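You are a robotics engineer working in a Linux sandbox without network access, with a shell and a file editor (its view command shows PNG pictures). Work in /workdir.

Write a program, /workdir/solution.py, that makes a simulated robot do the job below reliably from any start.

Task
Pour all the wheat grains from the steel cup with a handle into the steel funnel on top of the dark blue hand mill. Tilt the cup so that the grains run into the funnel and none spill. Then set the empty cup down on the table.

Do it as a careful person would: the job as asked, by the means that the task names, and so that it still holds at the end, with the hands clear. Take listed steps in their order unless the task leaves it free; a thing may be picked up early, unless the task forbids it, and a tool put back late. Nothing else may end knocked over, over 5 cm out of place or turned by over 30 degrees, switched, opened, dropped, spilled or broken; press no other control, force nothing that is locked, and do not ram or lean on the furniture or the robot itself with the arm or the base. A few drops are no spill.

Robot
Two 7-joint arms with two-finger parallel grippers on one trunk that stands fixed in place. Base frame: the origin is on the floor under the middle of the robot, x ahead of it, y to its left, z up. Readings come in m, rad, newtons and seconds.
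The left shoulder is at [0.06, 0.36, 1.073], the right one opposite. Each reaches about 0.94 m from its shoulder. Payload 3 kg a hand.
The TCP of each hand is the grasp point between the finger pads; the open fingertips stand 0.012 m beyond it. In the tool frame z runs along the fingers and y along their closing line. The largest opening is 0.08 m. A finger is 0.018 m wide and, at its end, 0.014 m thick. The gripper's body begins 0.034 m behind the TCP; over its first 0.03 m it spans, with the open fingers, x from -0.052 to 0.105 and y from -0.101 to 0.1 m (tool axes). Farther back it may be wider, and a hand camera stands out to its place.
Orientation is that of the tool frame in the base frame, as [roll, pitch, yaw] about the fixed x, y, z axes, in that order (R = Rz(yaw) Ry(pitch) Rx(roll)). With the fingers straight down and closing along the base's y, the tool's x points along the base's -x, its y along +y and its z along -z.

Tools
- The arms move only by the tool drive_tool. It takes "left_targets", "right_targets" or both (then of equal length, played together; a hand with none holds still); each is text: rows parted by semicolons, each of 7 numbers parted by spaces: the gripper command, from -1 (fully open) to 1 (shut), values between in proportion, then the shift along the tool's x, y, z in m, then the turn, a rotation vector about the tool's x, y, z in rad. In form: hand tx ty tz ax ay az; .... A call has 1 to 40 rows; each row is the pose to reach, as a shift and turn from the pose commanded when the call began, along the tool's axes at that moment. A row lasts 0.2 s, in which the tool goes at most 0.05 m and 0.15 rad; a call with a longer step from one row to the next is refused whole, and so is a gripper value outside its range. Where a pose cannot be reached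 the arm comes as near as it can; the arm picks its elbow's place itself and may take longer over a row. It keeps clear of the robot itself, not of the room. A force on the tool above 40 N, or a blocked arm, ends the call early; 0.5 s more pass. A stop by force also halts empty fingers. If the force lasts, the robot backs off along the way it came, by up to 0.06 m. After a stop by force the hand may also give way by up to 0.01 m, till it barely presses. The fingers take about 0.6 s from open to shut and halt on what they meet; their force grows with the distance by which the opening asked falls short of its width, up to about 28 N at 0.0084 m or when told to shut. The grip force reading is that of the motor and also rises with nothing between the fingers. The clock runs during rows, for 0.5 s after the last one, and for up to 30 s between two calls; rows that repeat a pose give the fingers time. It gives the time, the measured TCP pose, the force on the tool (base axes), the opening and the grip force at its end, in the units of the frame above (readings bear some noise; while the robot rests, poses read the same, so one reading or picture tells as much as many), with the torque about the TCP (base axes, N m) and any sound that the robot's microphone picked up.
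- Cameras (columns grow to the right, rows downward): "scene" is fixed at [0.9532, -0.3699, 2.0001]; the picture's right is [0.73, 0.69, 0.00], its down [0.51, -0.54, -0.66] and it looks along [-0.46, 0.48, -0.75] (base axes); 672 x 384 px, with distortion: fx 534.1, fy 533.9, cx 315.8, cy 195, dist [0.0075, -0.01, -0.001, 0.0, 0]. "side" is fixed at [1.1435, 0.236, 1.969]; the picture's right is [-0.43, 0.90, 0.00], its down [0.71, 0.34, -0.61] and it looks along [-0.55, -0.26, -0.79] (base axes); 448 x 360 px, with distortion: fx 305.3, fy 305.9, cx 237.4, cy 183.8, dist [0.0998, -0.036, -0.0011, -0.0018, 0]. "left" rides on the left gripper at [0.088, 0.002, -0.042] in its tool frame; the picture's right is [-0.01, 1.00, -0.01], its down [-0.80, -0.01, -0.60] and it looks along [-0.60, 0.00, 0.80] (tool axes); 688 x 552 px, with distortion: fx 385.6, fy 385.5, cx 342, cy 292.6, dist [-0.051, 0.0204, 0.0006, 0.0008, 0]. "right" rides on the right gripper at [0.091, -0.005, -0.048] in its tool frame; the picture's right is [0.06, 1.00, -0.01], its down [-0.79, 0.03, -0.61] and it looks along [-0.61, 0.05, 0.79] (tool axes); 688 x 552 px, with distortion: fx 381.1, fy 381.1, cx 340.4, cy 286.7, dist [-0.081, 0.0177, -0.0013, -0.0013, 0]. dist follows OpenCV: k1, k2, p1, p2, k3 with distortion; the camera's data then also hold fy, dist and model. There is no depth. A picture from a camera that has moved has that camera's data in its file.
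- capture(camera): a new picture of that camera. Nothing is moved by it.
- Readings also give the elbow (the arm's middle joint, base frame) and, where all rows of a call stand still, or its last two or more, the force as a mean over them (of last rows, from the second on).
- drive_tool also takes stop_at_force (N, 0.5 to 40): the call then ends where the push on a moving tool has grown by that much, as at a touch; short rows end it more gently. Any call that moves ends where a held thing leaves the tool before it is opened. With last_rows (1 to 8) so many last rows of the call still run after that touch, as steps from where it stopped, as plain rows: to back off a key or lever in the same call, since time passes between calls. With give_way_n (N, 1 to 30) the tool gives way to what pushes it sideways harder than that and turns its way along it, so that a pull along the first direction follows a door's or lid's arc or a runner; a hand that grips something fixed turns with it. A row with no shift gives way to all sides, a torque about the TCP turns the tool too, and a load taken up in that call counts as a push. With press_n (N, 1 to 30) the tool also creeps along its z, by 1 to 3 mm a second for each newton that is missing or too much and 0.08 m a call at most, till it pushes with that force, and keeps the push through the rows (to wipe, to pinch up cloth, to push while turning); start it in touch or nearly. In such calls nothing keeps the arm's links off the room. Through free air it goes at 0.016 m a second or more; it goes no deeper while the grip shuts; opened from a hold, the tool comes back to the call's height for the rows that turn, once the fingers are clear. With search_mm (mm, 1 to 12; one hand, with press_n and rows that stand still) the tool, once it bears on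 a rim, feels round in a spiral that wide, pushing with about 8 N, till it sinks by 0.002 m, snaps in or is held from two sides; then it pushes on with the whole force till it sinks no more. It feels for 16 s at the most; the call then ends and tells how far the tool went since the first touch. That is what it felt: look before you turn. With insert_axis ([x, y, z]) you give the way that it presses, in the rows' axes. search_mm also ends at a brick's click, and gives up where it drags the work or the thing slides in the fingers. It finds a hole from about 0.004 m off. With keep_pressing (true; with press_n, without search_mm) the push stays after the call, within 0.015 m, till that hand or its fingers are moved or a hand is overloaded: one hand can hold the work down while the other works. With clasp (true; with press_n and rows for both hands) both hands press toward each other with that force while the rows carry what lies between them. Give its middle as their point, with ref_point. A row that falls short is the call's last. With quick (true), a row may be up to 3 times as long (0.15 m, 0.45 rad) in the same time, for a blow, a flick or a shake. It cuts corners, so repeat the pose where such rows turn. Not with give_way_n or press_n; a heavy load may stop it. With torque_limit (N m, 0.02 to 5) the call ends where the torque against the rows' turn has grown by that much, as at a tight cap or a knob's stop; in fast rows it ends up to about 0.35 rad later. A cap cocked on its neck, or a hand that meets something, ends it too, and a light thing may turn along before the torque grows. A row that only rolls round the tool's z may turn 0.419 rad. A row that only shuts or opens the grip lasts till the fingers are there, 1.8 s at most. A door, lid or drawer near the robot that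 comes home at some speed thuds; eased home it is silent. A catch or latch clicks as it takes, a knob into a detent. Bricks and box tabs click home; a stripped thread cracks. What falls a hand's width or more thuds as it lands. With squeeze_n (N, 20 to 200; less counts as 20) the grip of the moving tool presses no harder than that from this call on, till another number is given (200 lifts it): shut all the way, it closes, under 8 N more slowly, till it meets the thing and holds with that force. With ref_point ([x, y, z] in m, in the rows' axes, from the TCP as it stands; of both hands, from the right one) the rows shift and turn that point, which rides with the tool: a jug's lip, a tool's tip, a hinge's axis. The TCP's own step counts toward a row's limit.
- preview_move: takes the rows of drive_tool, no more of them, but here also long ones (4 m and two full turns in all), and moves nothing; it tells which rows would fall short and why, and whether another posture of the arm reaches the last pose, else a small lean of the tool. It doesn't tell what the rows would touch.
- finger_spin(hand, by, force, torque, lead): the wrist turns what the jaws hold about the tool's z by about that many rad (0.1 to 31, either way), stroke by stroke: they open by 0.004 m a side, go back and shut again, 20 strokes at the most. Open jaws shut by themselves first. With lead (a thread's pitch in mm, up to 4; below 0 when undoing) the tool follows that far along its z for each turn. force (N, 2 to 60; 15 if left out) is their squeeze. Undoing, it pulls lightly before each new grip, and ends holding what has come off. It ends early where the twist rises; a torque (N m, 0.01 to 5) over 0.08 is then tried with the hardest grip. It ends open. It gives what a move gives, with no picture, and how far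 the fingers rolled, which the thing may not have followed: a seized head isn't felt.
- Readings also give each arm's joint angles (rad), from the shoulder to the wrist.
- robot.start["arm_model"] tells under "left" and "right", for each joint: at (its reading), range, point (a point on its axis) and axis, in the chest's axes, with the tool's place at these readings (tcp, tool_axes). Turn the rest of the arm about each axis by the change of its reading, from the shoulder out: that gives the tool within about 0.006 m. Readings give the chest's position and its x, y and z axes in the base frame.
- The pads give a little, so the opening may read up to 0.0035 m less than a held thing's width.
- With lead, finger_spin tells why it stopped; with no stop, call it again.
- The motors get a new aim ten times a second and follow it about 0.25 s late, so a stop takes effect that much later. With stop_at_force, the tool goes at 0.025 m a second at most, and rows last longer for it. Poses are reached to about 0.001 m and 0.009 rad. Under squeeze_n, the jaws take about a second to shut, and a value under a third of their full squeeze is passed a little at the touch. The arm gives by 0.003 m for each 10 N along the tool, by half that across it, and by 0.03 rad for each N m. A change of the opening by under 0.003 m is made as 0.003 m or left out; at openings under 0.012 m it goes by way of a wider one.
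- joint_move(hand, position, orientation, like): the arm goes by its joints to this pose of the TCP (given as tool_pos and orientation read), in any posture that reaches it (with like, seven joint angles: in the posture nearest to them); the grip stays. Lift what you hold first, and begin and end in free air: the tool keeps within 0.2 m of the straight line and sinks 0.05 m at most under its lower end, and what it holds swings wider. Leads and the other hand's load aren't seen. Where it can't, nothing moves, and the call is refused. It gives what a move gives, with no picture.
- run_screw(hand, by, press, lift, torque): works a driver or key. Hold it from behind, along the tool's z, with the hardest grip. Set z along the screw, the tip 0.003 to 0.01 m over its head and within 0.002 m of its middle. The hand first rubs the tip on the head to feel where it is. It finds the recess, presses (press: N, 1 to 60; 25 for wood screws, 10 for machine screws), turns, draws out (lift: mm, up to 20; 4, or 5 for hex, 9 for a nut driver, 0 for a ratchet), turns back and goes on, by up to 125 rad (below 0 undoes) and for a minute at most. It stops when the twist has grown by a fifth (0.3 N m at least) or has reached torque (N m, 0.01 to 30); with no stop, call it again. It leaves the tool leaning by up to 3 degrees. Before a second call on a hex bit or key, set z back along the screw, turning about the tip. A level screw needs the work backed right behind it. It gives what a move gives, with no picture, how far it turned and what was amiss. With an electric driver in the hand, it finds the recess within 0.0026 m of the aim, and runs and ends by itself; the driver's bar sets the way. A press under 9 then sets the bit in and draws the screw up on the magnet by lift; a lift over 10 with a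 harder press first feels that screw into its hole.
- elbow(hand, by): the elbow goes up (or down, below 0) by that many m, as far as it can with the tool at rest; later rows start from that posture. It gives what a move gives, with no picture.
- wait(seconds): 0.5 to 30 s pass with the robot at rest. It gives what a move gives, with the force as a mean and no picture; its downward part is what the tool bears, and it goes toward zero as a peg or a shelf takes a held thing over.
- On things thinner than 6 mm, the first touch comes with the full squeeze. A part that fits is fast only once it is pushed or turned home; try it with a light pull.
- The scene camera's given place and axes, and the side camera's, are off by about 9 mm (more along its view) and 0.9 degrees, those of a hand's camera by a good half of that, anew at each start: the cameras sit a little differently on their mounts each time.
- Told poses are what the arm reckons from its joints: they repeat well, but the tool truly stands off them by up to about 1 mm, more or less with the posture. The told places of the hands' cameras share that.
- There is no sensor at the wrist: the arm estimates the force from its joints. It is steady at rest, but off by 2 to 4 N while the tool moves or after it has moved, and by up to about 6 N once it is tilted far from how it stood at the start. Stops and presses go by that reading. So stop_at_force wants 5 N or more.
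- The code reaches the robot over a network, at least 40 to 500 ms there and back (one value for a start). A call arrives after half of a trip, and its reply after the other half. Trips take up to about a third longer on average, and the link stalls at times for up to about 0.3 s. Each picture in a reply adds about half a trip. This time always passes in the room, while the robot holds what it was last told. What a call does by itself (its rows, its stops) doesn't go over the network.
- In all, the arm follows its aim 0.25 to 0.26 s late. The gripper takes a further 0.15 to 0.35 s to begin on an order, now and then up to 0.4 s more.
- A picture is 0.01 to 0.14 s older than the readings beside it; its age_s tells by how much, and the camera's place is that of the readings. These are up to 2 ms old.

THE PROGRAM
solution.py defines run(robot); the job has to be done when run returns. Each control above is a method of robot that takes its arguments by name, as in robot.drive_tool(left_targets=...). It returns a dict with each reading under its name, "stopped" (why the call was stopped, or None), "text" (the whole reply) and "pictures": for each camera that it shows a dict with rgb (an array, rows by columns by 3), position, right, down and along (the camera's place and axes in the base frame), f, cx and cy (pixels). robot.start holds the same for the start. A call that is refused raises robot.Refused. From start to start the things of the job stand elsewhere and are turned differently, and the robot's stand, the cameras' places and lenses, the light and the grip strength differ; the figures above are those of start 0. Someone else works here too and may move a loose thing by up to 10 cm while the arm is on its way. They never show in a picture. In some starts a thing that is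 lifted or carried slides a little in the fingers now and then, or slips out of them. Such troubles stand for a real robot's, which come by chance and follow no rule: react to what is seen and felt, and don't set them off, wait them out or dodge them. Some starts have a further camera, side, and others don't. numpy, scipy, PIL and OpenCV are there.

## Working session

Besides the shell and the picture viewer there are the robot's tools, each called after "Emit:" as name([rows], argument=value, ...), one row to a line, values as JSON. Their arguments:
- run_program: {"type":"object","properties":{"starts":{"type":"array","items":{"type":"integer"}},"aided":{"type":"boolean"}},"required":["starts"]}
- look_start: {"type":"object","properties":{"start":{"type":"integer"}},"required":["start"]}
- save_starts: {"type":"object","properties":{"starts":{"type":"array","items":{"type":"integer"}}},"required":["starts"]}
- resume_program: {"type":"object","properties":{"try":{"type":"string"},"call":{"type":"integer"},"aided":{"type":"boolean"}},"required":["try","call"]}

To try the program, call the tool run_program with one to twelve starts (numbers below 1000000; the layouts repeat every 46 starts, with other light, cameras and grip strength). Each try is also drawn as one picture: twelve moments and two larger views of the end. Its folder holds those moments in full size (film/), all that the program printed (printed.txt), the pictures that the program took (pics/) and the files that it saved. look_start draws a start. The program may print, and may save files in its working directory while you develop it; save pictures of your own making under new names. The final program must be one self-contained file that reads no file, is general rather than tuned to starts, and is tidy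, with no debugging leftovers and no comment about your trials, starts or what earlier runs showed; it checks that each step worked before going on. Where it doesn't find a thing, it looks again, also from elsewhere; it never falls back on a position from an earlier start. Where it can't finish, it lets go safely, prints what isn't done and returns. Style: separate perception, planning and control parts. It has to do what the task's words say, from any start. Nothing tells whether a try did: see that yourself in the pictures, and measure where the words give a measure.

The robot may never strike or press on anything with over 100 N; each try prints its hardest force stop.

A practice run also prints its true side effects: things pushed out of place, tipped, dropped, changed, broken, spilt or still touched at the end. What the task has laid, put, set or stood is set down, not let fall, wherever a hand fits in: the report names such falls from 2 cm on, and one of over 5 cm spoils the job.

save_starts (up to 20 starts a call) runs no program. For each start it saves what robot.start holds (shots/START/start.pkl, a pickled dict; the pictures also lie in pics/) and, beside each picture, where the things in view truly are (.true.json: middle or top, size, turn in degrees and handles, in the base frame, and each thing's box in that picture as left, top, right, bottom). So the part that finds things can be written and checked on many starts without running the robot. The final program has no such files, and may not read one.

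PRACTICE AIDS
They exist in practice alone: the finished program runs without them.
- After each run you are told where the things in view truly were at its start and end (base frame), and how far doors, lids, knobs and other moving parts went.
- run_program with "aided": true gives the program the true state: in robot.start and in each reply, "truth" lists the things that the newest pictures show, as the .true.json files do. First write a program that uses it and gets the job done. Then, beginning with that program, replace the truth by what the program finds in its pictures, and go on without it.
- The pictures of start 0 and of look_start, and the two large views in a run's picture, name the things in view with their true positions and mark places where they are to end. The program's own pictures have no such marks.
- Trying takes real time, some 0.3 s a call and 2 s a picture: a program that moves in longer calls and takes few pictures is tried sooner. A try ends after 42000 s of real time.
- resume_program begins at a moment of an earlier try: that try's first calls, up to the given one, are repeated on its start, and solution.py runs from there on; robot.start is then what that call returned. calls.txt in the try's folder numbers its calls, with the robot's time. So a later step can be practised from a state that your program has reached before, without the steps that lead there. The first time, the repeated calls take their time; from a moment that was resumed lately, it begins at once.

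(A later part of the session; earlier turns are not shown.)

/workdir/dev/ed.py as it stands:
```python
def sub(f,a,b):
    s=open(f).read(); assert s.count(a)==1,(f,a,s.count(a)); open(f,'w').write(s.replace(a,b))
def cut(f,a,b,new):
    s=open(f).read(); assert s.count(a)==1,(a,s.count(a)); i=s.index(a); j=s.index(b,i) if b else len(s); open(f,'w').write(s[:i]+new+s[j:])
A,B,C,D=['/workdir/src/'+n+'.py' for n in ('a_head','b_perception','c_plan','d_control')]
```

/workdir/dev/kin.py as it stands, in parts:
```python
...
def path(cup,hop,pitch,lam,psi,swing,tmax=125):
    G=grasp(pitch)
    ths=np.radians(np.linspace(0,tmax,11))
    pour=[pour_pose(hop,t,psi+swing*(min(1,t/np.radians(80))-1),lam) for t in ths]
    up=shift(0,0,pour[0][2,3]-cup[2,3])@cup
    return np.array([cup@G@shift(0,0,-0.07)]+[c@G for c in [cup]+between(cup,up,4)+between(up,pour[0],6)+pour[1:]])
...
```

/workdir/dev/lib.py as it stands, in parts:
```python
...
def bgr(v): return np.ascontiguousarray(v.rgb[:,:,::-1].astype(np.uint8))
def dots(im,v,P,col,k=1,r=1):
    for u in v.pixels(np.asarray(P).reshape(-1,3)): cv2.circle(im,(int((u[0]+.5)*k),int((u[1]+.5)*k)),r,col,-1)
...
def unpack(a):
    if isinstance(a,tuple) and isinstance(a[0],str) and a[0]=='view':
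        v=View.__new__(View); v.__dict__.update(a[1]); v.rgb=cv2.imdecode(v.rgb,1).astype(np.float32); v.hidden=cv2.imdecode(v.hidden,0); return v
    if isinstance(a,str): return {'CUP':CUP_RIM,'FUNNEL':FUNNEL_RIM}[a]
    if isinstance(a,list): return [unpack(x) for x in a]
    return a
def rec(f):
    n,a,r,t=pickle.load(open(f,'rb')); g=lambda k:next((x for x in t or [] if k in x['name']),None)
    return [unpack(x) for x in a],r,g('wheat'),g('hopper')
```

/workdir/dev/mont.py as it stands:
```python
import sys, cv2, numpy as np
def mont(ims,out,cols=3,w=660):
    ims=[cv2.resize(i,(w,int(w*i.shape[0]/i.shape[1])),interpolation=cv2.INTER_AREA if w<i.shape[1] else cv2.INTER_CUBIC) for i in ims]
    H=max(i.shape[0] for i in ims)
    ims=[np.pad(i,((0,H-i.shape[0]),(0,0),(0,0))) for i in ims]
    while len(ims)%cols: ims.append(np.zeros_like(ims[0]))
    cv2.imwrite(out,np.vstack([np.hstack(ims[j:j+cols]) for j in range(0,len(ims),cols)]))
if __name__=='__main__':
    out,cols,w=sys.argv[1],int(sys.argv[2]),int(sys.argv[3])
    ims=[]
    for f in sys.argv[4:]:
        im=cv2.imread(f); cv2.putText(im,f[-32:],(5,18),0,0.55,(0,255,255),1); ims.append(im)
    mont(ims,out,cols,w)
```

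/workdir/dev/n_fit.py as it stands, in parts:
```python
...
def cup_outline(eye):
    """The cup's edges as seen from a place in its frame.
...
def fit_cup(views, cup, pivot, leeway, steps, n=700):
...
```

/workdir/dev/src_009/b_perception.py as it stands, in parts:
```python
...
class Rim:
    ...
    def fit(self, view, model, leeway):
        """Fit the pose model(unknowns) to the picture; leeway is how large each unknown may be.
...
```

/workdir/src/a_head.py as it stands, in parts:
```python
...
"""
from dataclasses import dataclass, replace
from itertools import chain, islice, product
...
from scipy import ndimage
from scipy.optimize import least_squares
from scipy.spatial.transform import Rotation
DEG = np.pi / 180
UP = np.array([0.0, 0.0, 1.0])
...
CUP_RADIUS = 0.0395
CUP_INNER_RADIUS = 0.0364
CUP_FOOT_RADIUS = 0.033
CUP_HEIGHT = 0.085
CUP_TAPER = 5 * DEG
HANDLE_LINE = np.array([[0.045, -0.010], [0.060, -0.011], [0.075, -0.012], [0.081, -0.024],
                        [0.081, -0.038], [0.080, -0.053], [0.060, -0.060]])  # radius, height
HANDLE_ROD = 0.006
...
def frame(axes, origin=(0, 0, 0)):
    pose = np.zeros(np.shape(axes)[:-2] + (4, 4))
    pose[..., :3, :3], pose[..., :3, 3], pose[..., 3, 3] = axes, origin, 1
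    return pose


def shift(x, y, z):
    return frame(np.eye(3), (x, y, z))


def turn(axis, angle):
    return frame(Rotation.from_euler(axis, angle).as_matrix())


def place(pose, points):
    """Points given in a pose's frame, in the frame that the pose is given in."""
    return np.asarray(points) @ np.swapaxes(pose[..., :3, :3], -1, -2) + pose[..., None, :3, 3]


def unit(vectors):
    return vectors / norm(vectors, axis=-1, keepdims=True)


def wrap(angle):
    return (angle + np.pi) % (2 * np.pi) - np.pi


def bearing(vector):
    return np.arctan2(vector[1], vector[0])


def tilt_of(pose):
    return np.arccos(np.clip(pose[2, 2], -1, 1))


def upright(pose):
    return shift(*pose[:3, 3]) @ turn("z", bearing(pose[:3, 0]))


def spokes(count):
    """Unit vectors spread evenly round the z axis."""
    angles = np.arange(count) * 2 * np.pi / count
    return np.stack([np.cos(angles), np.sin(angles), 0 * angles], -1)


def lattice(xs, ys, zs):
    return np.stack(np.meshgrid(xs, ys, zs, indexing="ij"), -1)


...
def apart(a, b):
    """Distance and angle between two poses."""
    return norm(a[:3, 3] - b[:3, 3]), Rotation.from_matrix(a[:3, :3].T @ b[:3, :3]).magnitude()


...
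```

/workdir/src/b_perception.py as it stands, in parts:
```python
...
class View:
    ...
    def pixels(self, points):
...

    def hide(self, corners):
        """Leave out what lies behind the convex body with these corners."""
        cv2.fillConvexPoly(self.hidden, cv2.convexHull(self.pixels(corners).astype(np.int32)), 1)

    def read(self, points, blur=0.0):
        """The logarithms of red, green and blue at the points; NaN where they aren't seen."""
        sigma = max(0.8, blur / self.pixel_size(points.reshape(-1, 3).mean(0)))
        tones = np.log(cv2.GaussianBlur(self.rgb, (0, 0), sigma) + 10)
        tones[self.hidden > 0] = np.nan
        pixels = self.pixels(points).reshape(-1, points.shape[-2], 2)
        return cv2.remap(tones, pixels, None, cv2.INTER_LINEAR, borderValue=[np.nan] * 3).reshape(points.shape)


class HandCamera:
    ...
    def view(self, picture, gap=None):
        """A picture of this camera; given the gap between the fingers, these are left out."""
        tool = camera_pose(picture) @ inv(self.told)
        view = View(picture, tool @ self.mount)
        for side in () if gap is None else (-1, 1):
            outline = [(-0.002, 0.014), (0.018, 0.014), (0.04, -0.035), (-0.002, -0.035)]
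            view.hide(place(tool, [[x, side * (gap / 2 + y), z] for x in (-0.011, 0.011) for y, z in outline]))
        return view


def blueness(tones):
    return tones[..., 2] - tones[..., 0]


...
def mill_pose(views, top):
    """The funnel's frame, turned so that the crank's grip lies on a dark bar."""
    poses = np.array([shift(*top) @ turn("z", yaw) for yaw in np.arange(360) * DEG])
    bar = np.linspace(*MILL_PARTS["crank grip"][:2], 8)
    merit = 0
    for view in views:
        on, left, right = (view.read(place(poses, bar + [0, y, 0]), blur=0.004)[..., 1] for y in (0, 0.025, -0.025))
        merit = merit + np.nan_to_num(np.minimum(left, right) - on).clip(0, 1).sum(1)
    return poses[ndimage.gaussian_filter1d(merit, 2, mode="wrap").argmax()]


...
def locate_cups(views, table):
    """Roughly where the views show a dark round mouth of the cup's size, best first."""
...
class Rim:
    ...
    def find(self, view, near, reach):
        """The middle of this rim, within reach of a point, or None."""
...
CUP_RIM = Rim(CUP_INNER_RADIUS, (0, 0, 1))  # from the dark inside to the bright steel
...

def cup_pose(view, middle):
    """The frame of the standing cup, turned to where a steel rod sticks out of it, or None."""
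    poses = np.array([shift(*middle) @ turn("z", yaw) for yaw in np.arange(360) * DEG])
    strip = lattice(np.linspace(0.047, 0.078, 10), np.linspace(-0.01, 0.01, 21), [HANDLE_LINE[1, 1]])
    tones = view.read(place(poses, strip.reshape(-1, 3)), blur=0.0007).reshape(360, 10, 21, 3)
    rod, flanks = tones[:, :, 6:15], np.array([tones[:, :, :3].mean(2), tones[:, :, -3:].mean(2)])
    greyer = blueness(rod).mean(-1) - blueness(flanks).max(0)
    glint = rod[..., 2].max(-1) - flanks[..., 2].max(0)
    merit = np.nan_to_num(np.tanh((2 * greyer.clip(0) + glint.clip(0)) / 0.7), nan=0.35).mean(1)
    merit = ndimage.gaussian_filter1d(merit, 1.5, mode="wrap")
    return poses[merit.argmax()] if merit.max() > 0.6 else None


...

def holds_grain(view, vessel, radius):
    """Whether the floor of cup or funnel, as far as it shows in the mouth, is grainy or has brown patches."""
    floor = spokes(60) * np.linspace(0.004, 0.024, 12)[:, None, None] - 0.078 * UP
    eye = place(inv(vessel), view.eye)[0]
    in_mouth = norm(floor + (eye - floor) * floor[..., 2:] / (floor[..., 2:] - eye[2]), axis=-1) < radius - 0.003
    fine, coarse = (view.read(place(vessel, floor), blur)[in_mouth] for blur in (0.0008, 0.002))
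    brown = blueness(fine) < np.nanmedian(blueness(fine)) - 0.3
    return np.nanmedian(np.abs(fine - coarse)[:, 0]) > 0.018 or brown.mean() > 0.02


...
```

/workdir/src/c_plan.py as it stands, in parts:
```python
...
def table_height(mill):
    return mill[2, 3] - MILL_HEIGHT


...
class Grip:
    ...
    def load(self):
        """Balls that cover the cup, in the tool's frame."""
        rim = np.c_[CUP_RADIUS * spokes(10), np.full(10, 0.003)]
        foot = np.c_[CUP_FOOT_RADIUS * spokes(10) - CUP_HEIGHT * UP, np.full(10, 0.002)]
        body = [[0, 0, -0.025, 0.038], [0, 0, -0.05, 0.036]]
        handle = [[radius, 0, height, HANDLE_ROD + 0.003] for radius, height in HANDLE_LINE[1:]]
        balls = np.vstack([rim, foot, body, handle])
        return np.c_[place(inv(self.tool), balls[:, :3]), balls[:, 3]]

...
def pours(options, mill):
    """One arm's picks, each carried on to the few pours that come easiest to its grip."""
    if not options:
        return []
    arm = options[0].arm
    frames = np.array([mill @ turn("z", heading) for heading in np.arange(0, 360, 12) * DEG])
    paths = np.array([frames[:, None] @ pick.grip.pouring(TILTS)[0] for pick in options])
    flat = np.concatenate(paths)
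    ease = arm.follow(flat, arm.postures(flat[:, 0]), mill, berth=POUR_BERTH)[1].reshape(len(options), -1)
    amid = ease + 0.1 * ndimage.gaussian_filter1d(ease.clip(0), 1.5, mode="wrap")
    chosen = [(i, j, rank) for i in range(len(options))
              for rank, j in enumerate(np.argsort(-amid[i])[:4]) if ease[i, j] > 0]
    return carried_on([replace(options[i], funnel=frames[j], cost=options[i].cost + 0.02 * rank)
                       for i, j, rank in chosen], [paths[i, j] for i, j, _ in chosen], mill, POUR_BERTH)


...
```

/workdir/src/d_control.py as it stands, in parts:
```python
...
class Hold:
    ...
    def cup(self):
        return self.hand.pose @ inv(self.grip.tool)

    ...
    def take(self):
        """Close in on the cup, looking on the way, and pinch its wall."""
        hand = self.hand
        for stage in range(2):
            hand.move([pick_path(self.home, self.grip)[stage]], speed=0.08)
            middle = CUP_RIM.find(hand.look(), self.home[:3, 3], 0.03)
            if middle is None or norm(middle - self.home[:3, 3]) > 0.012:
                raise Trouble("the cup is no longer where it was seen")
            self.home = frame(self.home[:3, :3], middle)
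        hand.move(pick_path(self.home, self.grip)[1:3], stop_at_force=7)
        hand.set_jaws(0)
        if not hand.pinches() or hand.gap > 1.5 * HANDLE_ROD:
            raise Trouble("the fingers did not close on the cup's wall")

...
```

```bash
cd /workdir && cat > dev/n_fall.py <<'E'
from n_fit import *
np.set_printoptions(precision=3,suppress=True,linewidth=200)
def locate_changes(earlier, views, table):
    plane = lattice(np.arange(0.2, 1.15, 0.005), np.arange(-0.9, 0.9, 0.005), [table + CUP_RADIUS])[:, :, 0]
    darker = sum(np.nan_to_num(old.read(plane) - new.read(plane))[..., 0].clip(0.1, 0.6) - 0.1 for old, new in zip(earlier, views))
    merit = ndimage.gaussian_filter(darker, 5)
    peaks = (merit == ndimage.maximum_filter(merit, 17)) & (merit > 0.05)
    print('   peaks',np.sort(merit[peaks])[::-1][:5])
    return list(plane[peaks][np.argsort(-merit[peaks])][:2])

def fallen_cup(views, near):
    leeway = np.diag([1, 1, 0.5, 12, 12, 0])[:5]
    def refit(views, cup, scale, steps):
        pivot = cup @ shift(0, 0, -CUP_HEIGHT / 2)
        return fit_cup(views, cup, pivot, np.diag([scale] * 3 + [12 * scale] * 3)[:5], steps)
    fits = [refit(views[:2], shift(*near) @ turn("yz", [tilt, heading]) @ shift(0, 0, CUP_HEIGHT / 2), 0.016, [0.008, 0.005, 0.003])
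            for tilt in np.array([40, 85]) * DEG for heading in np.arange(0, 360, 45) * DEG]
    fits = [refit(views, cup, 0.005, np.geomspace(0.003, 0.001, 6)) for cup, _ in sorted(fits, key=lambda fit: -fit[1])[:6]]
    print('   fits',np.round([f[1] for f in fits],2), [round(tilt_of(f[0])/DEG) for f in fits], [round(bearing(f[0][:3,2])/DEG) for f in fits])
    return max(fits, key=lambda fit: fit[1])

def draw(v,cup,k=3,r=90):
    u=v.pixels(place(cup,[[0,0,-0.04]]))[0].astype(int); im=cv2.resize(bgr(v),None,fx=k,fy=k,interpolation=cv2.INTER_CUBIC)
    dots(im,v,place(cup,cup_outline(place(inv(cup),v.eye)[0])[0]),(0,255,0),k,2)
    dots(im,v,place(cup,np.insert(HANDLE_LINE,1,0,1)),(0,0,255),k,3)
    im=np.pad(im,((r*k,r*k),(r*k,r*k),(0,0)))
    return im[u[1]*k:(u[1]+2*r)*k,u[0]*k:(u[0]+2*r)*k]
if __name__=='__main__':
  ims=[]; out={}
  for s in sys.argv[1:]:
    ov,cl,mill,c=pickle.load(open(f'runs/018_start{s}/drop.pkl','rb')); ov,cl=unpack(ov),unpack(cl)
    old=rec(sorted(glob.glob(f'runs/018_start{s}/rec/*locate_cups*'))[0])[0][0]
    print(s,c['tilt'])
    g=locate_changes(old,ov,table_height(mill)); print('   guess err',(g[0]-c['centre'])*1000, 'standing guesses',[(x-c['centre']) for x in locate_cups(ov[:2],table_height(mill))])
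    t0=time.time(); cup,m=fallen_cup(cl[:3],g[0]); 
    ref,m2=fit_cup(cl,cup,cup@shift(0,0,-0.04),np.diag([0.003]*3+[0.04]*3)[:5],np.geomspace(0.002,0.001,6))
    low=place(ref,np.r_[spokes(36)*CUP_RADIUS,spokes(36)*0.033-0.078*UP,spokes(36)*0.028-0.085*UP])[:,2].min()-table_height(mill)
    print('   merit %.2f tilt %.1f | all views %.2f tilt %.1f off %s lowest %.4f  %.0fs'%(m,tilt_of(cup)/DEG,m2,tilt_of(ref)/DEG,(cup[:3,3]-ref[:3,3])*1000,low,time.time()-t0))
    ims+=[draw(v,cup,r=110) for v in (cl[0],cl[-1])]; pickle.dump(cup,open(f'runs/018_start{s}/body.pkl','wb'))
  mont(ims,'viz/m.png',4,460)
E
dev/py dev/n_fall.py 46 49 54 55 57 69
```

```text
46 85
   peaks [0.621]
   guess err [-55.      3.     12.767] standing guesses [array([-0.085,  0.058,  0.058])]
   fits [0.74 0.41 0.74 0.47 0.35 0.49] [85, 83, 86, 86, 82, 93] [61, 162, 62, -34, 1, -127]
   merit 0.74 tilt 85.6 | all views 0.72 tilt 86.9 off [ 1.317  0.955 -1.735] lowest -0.0001  5s
49 85
   peaks [0.574]
   guess err [-22.    -4.    12.38] standing guesses []
   fits [0.72 0.43 0.43 0.45 0.47 0.44] [86, 75, 76, 86, 59, 91] [61, -34, -28, -74, 173, 140]
   merit 0.72 tilt 85.9 | all views 0.68 tilt 86.1 off [0.03  0.057 2.477] lowest 0.0012  5s
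54 85
   peaks [0.746]
   guess err [ -2.    -10.     10.986] standing guesses [array([ 0.002, -0.096,  0.056]), array([ 0.503, -0.495,  0.056])]
   fits [0.72 0.49 0.39 0.46 0.4  0.42] [89, 94, 99, 95, 97, 75] [-108, -126, 50, 5, -47, 137]
   merit 0.72 tilt 89.3 | all views 0.70 tilt 87.3 off [-0.442  0.828 -5.897] lowest 0.0011  5s
55 69
   peaks [0.654 0.093]
   guess err [-13.      0.      4.179] standing guesses []
   fits [0.82 0.82 0.51 0.45 0.45 0.45] [71, 70, 84, 76, 81, 85] [-60, -59, 41, -179, -85, -148]
   merit 0.82 tilt 70.5 | all views 0.82 tilt 70.6 off [-0.042 -0.323 -0.212] lowest 0.0034  5s
57 64
   peaks [0.615]
   guess err [  1.    -19.      3.827] standing guesses [array([ 0.018, -0.05 ,  0.049])]
   fits [0.84 0.84 0.53 0.84 0.55 0.37] [65, 65, 94, 65, 79, 77] [-84, -84, -107, -84, 155, 23]
   merit 0.84 tilt 65.1 | all views 0.82 tilt 65.1 off [0.035 0.025 0.08 ] lowest 0.0026  6s
69 100
   peaks [0.493]
   guess err [-48.  -14.    2.8] standing guesses []
   fits [0.68 0.48 0.4  0.31 0.44 0.39] [101, 86, 87, 83, 83, 81] [-92, 87, -61, 113, 0, 39]
   merit 0.68 tilt 101.0 | all views 0.67 tilt 101.7 off [ 0.76  -0.699  1.728] lowest 0.0007  5s
```

View /workdir/viz/m.png

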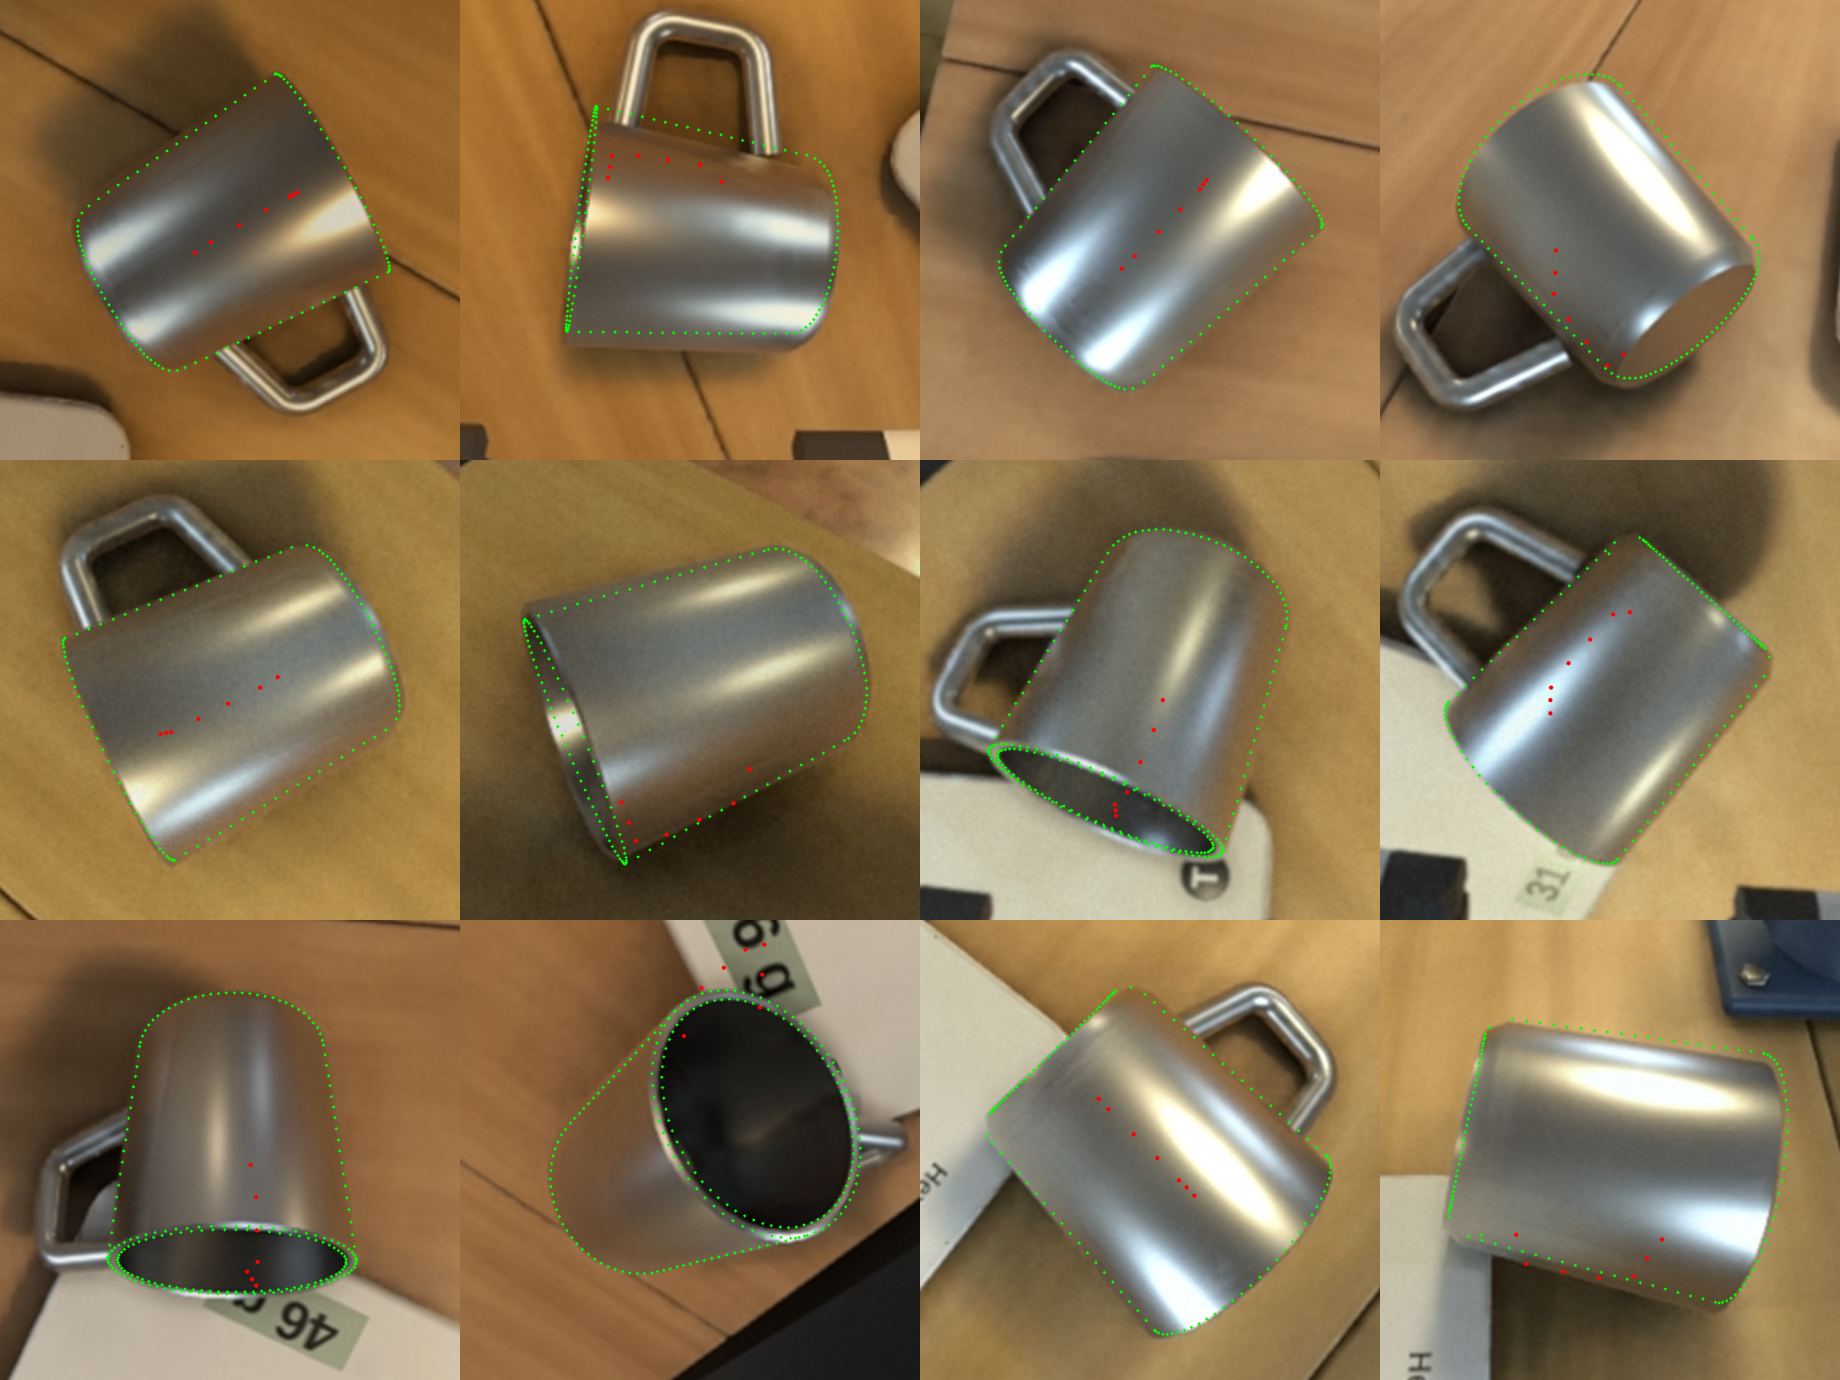

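```bash
cd /workdir && cp -r src dev/src_016 && cat dev/t_yaw.py && python3 - <<'E'
import sys; sys.path.insert(0,'dev')
from ed import *
sub(A,"from dataclasses import","from copy import copy\nfrom dataclasses import")
sub(A,"CUP_HEIGHT = 0.085\n","CUP_HEEL = 0.007  # radius of the rounding between wall and foot\nCUP_HEIGHT = 0.085\n")
cut(A,"HANDLE_LINE =","HANDLE_ROD",'''HANDLE_LINE = np.array([[0.046, 0, -0.010], [0.060, 0, -0.011], [0.075, 0, -0.012],
                        [0.081, 0, -0.020], [0.081, 0, -0.035], [0.081, 0, -0.050],
                        [0.075, 0, -0.058], [0.060, 0, -0.060], [0.046, 0, -0.062]])
''')
sub(A,'''def turn(axis, angle):
    return frame(Rotation.from_euler(axis, angle).as_matrix())
''','''def turn(axes, angles):
    return frame(Rotation.from_euler(axes, angles).as_matrix())


def yaws(count):
    """Turns spread evenly round the z axis."""
    return turn("z", np.arange(count)[:, None] * 2 * np.pi / count)


def spokes(count):
    return yaws(count)[:, :3, 0]
''')
cut(A,"def upright(pose):","def lattice","")
cut(B,"    def hide(self","    def read(",'''    def without(self, corners):
        """This view, less the convex body with these corners and what lies behind it."""
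        view = copy(self)
        outline = cv2.convexHull(self.pixels(corners).astype(np.int32))
        view.hidden = cv2.fillConvexPoly(self.hidden.copy(), outline, 1)
        return view

''')
sub(B,"            view.hide(place(tool, [[x, side * (gap / 2 + y), z] for x in (-0.011, 0.011) for y, z in outline]))\n",
"            finger = [[x, side * (gap / 2 + y), z] for x in (-0.011, 0.011) for y, z in outline]\n            view = view.without(place(tool, finger))\n")
sub(B,'poses = np.array([shift(*top) @ turn("z", yaw) for yaw in np.arange(360) * DEG])','poses = shift(*top) @ yaws(360)')
cut(B,"def cup_pose(view","def holds_grain",'''def cup_pose(views, body):
    """The frame of the cup's body, turned about its axis to where a steel rod sticks out, or None."""
    poses = body @ yaws(360)
    rods = place(poses, np.concatenate(np.linspace(HANDLE_LINE[:-1], HANDLE_LINE[1:], 3, False, axis=1)))
    hull = place(body, np.r_[CUP_RADIUS * spokes(24), CUP_FOOT_RADIUS * spokes(24) - CUP_HEIGHT * UP])
    merit = 0
    for view in views:
        across = np.cross(np.gradient(rods, axis=1), unit(rods - view.eye))
        strips = rods[:, :, None] + unit(across)[:, :, None] * np.linspace(-0.01, 0.01, 21)[:, None]
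        tones = view.without(hull).read(strips, blur=0.0007)
        rod, flanks = tones[:, :, 6:15], np.array([tones[:, :, :3].mean(2), tones[:, :, -3:].mean(2)])
        greyer = blueness(rod).mean(-1) - blueness(flanks).max(0)
        glint = rod[..., 2].max(-1) - flanks[..., 2].max(0)
        steel = np.nan_to_num(np.tanh((2 * greyer.clip(0) + glint.clip(0)) / 0.7), nan=0.25)
        merit = merit + np.average(steel, 1, norm(across, axis=-1)) / len(views)
    merit = ndimage.gaussian_filter1d(merit, 1.5, mode="wrap")
    MER.append(merit)
    return poses[merit.argmax()] if merit.max() > 0.3 else None
MER=[]

def cup_outline(eye):
    """The edges of the cup's body as seen from a place in its frame.

    For the rim's inner edge, its outer edge, the foot and the walls: points on the edge,
    the way across it at each, and how much of the picture's edge each stands for.
    """
    ring, heel = spokes(72), (CUP_HEEL - CUP_HEIGHT) * UP
    half = np.arccos(np.clip((CUP_RADIUS + eye[2] * np.tan(CUP_TAPER)) / norm(eye[:2]), -1, 1))
    front = np.abs(wrap(bearing(ring.T) - bearing(eye))) < half
    sides = turn("z", bearing(eye) + [[-half], [half]])[:, :3, 0]

    def edge(points, steps, rounding=0.0):
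        rays = points - eye
        across = np.cross(steps, rays) * np.copysign(norm(rays, axis=1) ** -2, rays[:, 2])[:, None]
        return points + rounding * unit(across), unit(across), norm(across, axis=1)

    def arc(radius, shown, middle=0.0, rounding=0.0):
        return edge(radius * ring[shown] + middle, np.cross(UP, radius * ring[shown]) * 5 * DEG, rounding)

    walls, down = np.linspace(CUP_RADIUS * sides, CUP_FOOT_RADIUS * sides + heel, 20, retstep=True)
    walls = walls[:20 if 0 < half < np.pi else 0]
    return (arc(CUP_INNER_RADIUS, np.full(72, unit(eye)[2] > 0.15)),
            arc(CUP_RADIUS, front | (eye[2] > 0)),
            arc(CUP_FOOT_RADIUS - CUP_HEEL, front == (eye[2] > heel[2]), heel, CUP_HEEL),
            edge(walls.reshape(-1, 3), np.tile(down, (len(walls), 1))))


def outline_merit(view, cup, poses, step):
    """For poses near that of a cup: how well its outline then lies on edges in the view, up to 1."""
    edges = cup_outline(place(inv(cup), view.eye)[0])
    points, across, lengths = map(np.concatenate, zip(*edges))
    kinds = np.repeat(range(4), [len(edge[0]) for edge in edges])
    inside, outside = view.read(place(poses, [[points - step * across], [points + step * across]]), blur=step / 2)
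    rise = outside - inside
    found = np.tanh(np.where(kinds == 0, rise[..., 2] / 0.4, np.abs(rise).max(-1) / 0.25))
    weights = lengths * np.take([1, 0.6, 0.3, 0.3], kinds) * (np.isfinite(found).mean(0) + 0.05)
    return np.average(np.nan_to_num(found, nan=0.5), 1, weights)


def fit_cup(views, cup, pivot, leeway, steps):
    """The pose near that of a cup which lays its outline best on the views' edges, and its merit.

    Each row of leeway is a shift and turn in the pivot's frame by which the cup may be off.
    Mixtures of these are drawn at random, ever closer round the best and with finer steps.
    """
    mean, spread, best = np.zeros(len(leeway)), np.eye(len(leeway)), cup
    dice = np.random.default_rng(0)
    for step in steps:
        draws = dice.multivariate_normal(mean, spread, 700)
        shifts, turns = np.hsplit(draws @ leeway, 2)
        poses = pivot @ frame(Rotation.from_rotvec(turns).as_matrix(), shifts) @ inv(pivot) @ cup
        merit = np.mean([outline_merit(view, best, poses, step) for view in views], 0)
        ranks = np.argsort(0.03 * norm(draws, axis=1) - merit)
        mean, spread, best = draws[ranks[:5]].mean(0), 1.5 * np.cov(draws[ranks[:35]].T), poses[ranks[0]]
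    return best, merit[ranks[0]]


def refit_cup(views, cup, reach, steps):
    """A fit of the cup where it may be off by about reach in any way."""
    pivot = cup @ shift(0, 0, -CUP_HEIGHT / 2)
    return fit_cup(views, cup, pivot, reach * np.diag([1, 1, 1, 10, 10, 0])[:5], steps)


def fallen_cup(views, near):
    """The pose of the cup near a point, however it lies, or None."""
    fits = [(shift(*near) @ yaw @ turn("y", tilt * DEG) @ shift(0, 0, CUP_HEIGHT / 2 + ahead), 0)
            for yaw in yaws(10) for tilt, ahead in ((20, 0), (50, 0), (85, -0.025), (85, 0.025))]
    for reach, steps, kept in ((0.022, np.geomspace(0.01, 0.004, 3), 14), (0.008, np.geomspace(0.004, 0.002, 4), 3),
                               (0.003, np.geomspace(0.002, 0.001, 5), 1)):
        fits = sorted((refit_cup(views, cup, reach, steps) for cup, _ in fits), key=lambda fit: -fit[1])[:kept]
    body, merit = fits[0]
    MER.append(merit)
    return cup_pose(views, body) if merit > 0.6 else None


def cup_again(view, cup):
    """The cup's pose as a new view shows it; None if it is no longer about where it was."""
    if tilt_of(cup) < DEG:
        middle = CUP_RIM.find(view, cup[:3, 3], 0.03)
        seen = None if middle is None else frame(cup[:3, :3], middle)
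    else:
        seen, merit = refit_cup([view], cup, 0.003, np.geomspace(0.002, 0.001, 5))
        seen = seen if merit > 0.55 else None
    return seen if seen is not None and apart(seen, cup)[0] < 0.012 else None


def cup_in_hand(view, tool, held):
    """The cup's pose in the tool's frame, where it may have slid or swung from held; None if unseen."""
    slides = np.diag([0.005, 0.001, 0.008])
    swings = [3 * DEG * np.cross(held[:3, 2], [0, 1, 0]), [0, 9 * DEG, 0]]
    cup, merit = fit_cup([view], tool @ held, tool, block_diag(slides, swings), np.geomspace(0.0015, 0.0006, 6))
    return inv(tool) @ cup if merit > 0.55 else None


''')
sub(A,"from scipy.optimize","from scipy.linalg import block_diag\nfrom scipy.optimize")
sub(C,"        handle = [[radius, 0, height, HANDLE_ROD + 0.003] for radius, height in HANDLE_LINE[1:]]\n","        handle = np.insert(HANDLE_LINE[1:-1], 3, HANDLE_ROD + 0.003, axis=1)\n")
sub(C,'frames = np.array([mill @ turn("z", heading) for heading in np.arange(0, 360, 12) * DEG])','frames = mill @ yaws(30)')
E
cat > dev/t_yaw.py <<'E'
from lib import *
R=[]
for f in sorted(sum((glob.glob(f'/workdir/runs/{r}*/rec/*cup_pose*') for r in sys.argv[1:]),[])):
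    a,r,c,h=rec(f)
    if not c or c['tilt']>3: continue
    if isinstance(a[0],View): a=[[a[0]],shift(*a[1])]
    p=cup_pose(*a); m=MER[-1]; far=np.abs(wrap((np.arange(360)-c['yaw'])*DEG))>20*DEG
    e=wrap(m.argmax()*DEG-c['yaw']*DEG)/DEG; R.append((abs(e),m[~far].max(),m[far].max()))
    if abs(e)>4 or R[-1][1]-R[-1][2]<0.15: print(f[14:],np.round(R[-1],2))
print(len(R)); print(np.percentile(R,[0,2,10,50,90,98,100],axis=0).round(2).T)
E
cat > dev/t_fall.py <<'E'
from lib import *
np.set_printoptions(precision=3,suppress=True,linewidth=200)
def draw(v,cup,k=3,r=110):
    u=v.pixels(place(cup,[[0,0,-0.04]]))[0].astype(int); im=cv2.resize(bgr(v),None,fx=k,fy=k,interpolation=cv2.INTER_CUBIC)
    dots(im,v,place(cup,np.vstack([e[0] for e in cup_outline(place(inv(cup),v.eye)[0])])),(0,255,0),k,2)
    dots(im,v,place(cup,HANDLE_LINE),(0,0,255),k,4)
    im=np.pad(im,((r*k,r*k),(r*k,r*k),(0,0)))
    return im[u[1]*k:(u[1]+2*r)*k,u[0]*k:(u[0]+2*r)*k]
if __name__=='__main__':
  ims=[]; rng=np.random.default_rng(1)
  for s in sys.argv[2:]:
    ov,cl,mill,c=pickle.load(open(f'runs/018_start{s}/drop.pkl','rb')); cl=unpack(cl)
    for k in range(int(sys.argv[1])):
        a=rng.uniform(0,7); g=np.array([*(c['centre'][:2]+0.05*(k>0)*np.array([np.cos(a),np.sin(a)])),table_height(mill)+0.04])
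        t0=time.time(); MER.clear(); cup=fallen_cup(cl[:4],g)
        print(s,c['tilt'],'merit %.2f'%MER[0],cup is not None and 'handle %.2f tilt %.0f err %s yaw %.0f/%s'%(MER[1].max(),tilt_of(cup)/DEG,((place(cup,[[0.0235,0,-0.0425]])[0]-c['centre'])*1000).round(),bearing(cup[:3,0])/DEG,c['yaw']),'%.0fs'%(time.time()-t0),flush=True)
        if k==0 and cup is not None: ims+=[draw(v,cup) for v in (cl[0],cl[-1])]; pickle.dump(cup,open(f'runs/018_start{s}/body.pkl','wb'))
  mont(ims,'viz/m.png',4,460)
E
dev/py dev/t_yaw.py 016 013 > /tmp/o1 & dev/py dev/t_fall.py 4 46 49 54 55 57 69; wait; cat /tmp/o1
```

```text
from lib import *
def cases(runs):
    for f in sorted(sum((glob.glob(f'/workdir/runs/{r}*/rec/*_cup_pose.pkl') for r in runs),[])):
        a,r,c,h=rec(f)
        if c: yield f.split('/')[3]+':'+f.split('/')[-1][:3],a[0],a[1],c['yaw']
def extra(runs):
    for f in sorted(sum((glob.glob(f'/workdir/runs/{r}*/rec/*_find.pkl') for r in runs),[])):
        a,r,c,h=rec(f)
        if c and r is not None and a[0].radius<0.05 and a[3]<0.05 and norm(a[1].eye-r)>0.2: yield f.split('/')[3]+':'+f.split('/')[-1][:3],a[1],r,c['yaw']
def top(v,m,r=0.11,n=300):
    s=np.linspace(-r,r,n); px=v.pixels(m+lattice(s,s,[-0.011])[:,:,0]); im=cv2.remap(v.rgb,px,None,cv2.INTER_LINEAR)
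    hid=cv2.remap(v.hidden,px,None,cv2.INTER_NEAREST); im=np.ascontiguousarray((((im/255)**0.7)*255).astype(np.uint8)[:,:,::-1])
    cv2.drawContours(im,cv2.findContours(hid,cv2.RETR_LIST,cv2.CHAIN_APPROX_NONE)[0],-1,(255,0,255),1); return im
if __name__=='__main__':
    ims=[]
    for tag,v,m,yaw in cases(sys.argv[1:]):
        p=cup_pose(v,m); e=None if p is None else round(wrap(bearing(p[:3,0])-yaw*DEG)/DEG)
        if e is None or abs(e)>2: 
            print(tag,e); im=top(v,m); cv2.putText(im,f'{tag} {e}',(2,14),0,0.5,(0,255,255),1); ims.append(im)
    if ims: mont(ims,'/workdir/viz/m.png',4,380)
46 85 merit 0.73 handle 0.89 tilt 87 err [ 1. -3.  1.] yaw -28/-27.0 20s
46 85 merit 0.73 handle 0.89 tilt 87 err [ 0. -3.  1.] yaw -28/-27.0 21s
46 85 merit 0.73 handle 0.89 tilt 87 err [ 0. -3.  1.] yaw -28/-27.0 20s
46 85 merit 0.73 handle 0.89 tilt 87 err [ 0. -3.  1.] yaw -28/-27.0 20s
49 85 merit 0.70 handle 0.92 tilt 85 err [ 1. -1.  2.] yaw 148/149.0 18s
49 85 merit 0.70 handle 0.89 tilt 86 err [ 1. -1.  2.] yaw 149/149.0 18s
49 85 merit 0.62 handle 0.64 tilt 92 err [-1. -4.  3.] yaw 151/149.0 18s
49 85 merit 0.71 handle 0.90 tilt 86 err [ 1. -1.  2.] yaw 149/149.0 29s
54 85 merit 0.73 handle 0.77 tilt 88 err [-0.  3. -1.] yaw 161/163.0 25s
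54 85 merit 0.73 handle 0.80 tilt 87 err [-0.  2. -2.] yaw 161/163.0 25s
54 85 merit 0.73 handle 0.79 tilt 88 err [-0.  2. -2.] yaw 161/163.0 23s
54 85 merit 0.74 handle 0.83 tilt 87 err [ 0.  2. -0.] yaw 162/163.0 22s
55 69 merit 0.82 handle 0.91 tilt 71 err [ 0.  1. -1.] yaw -139/-138.0 23s
55 69 merit 0.81 handle 0.91 tilt 71 err [ 0.  1. -1.] yaw -139/-138.0 23s
55 69 merit 0.81 handle 0.90 tilt 71 err [ 0.  1. -1.] yaw -139/-138.0 23s
55 69 merit 0.81 handle 0.90 tilt 71 err [ 0.  1. -1.] yaw -139/-138.0 23s
57 64 merit 0.84 handle 0.62 tilt 65 err [-0.  1.  0.] yaw -159/-158.0 27s
57 64 merit 0.84 handle 0.62 tilt 65 err [-0.  1. -0.] yaw -158/-158.0 26s
57 64 merit 0.84 handle 0.62 tilt 65 err [-0.  1. -0.] yaw -158/-158.0 26s
57 64 merit 0.84 handle 0.62 tilt 65 err [-0.  1. -0.] yaw -158/-158.0 25s
69 100 merit 0.65 handle 0.64 tilt 102 err [-2.  0.  2.] yaw 4/1.0 23s
69 100 merit 0.64 handle 0.66 tilt 102 err [-2.  0.  2.] yaw 4/1.0 23s
69 100 merit 0.65 handle 0.72 tilt 101 err [-2. -0.  2.] yaw 3/1.0 22s
69 100 merit 0.65 handle 0.73 tilt 102 err [-2. -0.  2.] yaw 3/1.0 24s
80
[[0.   0.   0.   1.   2.   3.   3.  ]
 [0.63 0.66 0.77 0.91 0.95 0.96 0.97]
 [0.07 0.07 0.09 0.13 0.18 0.22 0.3 ]]
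```

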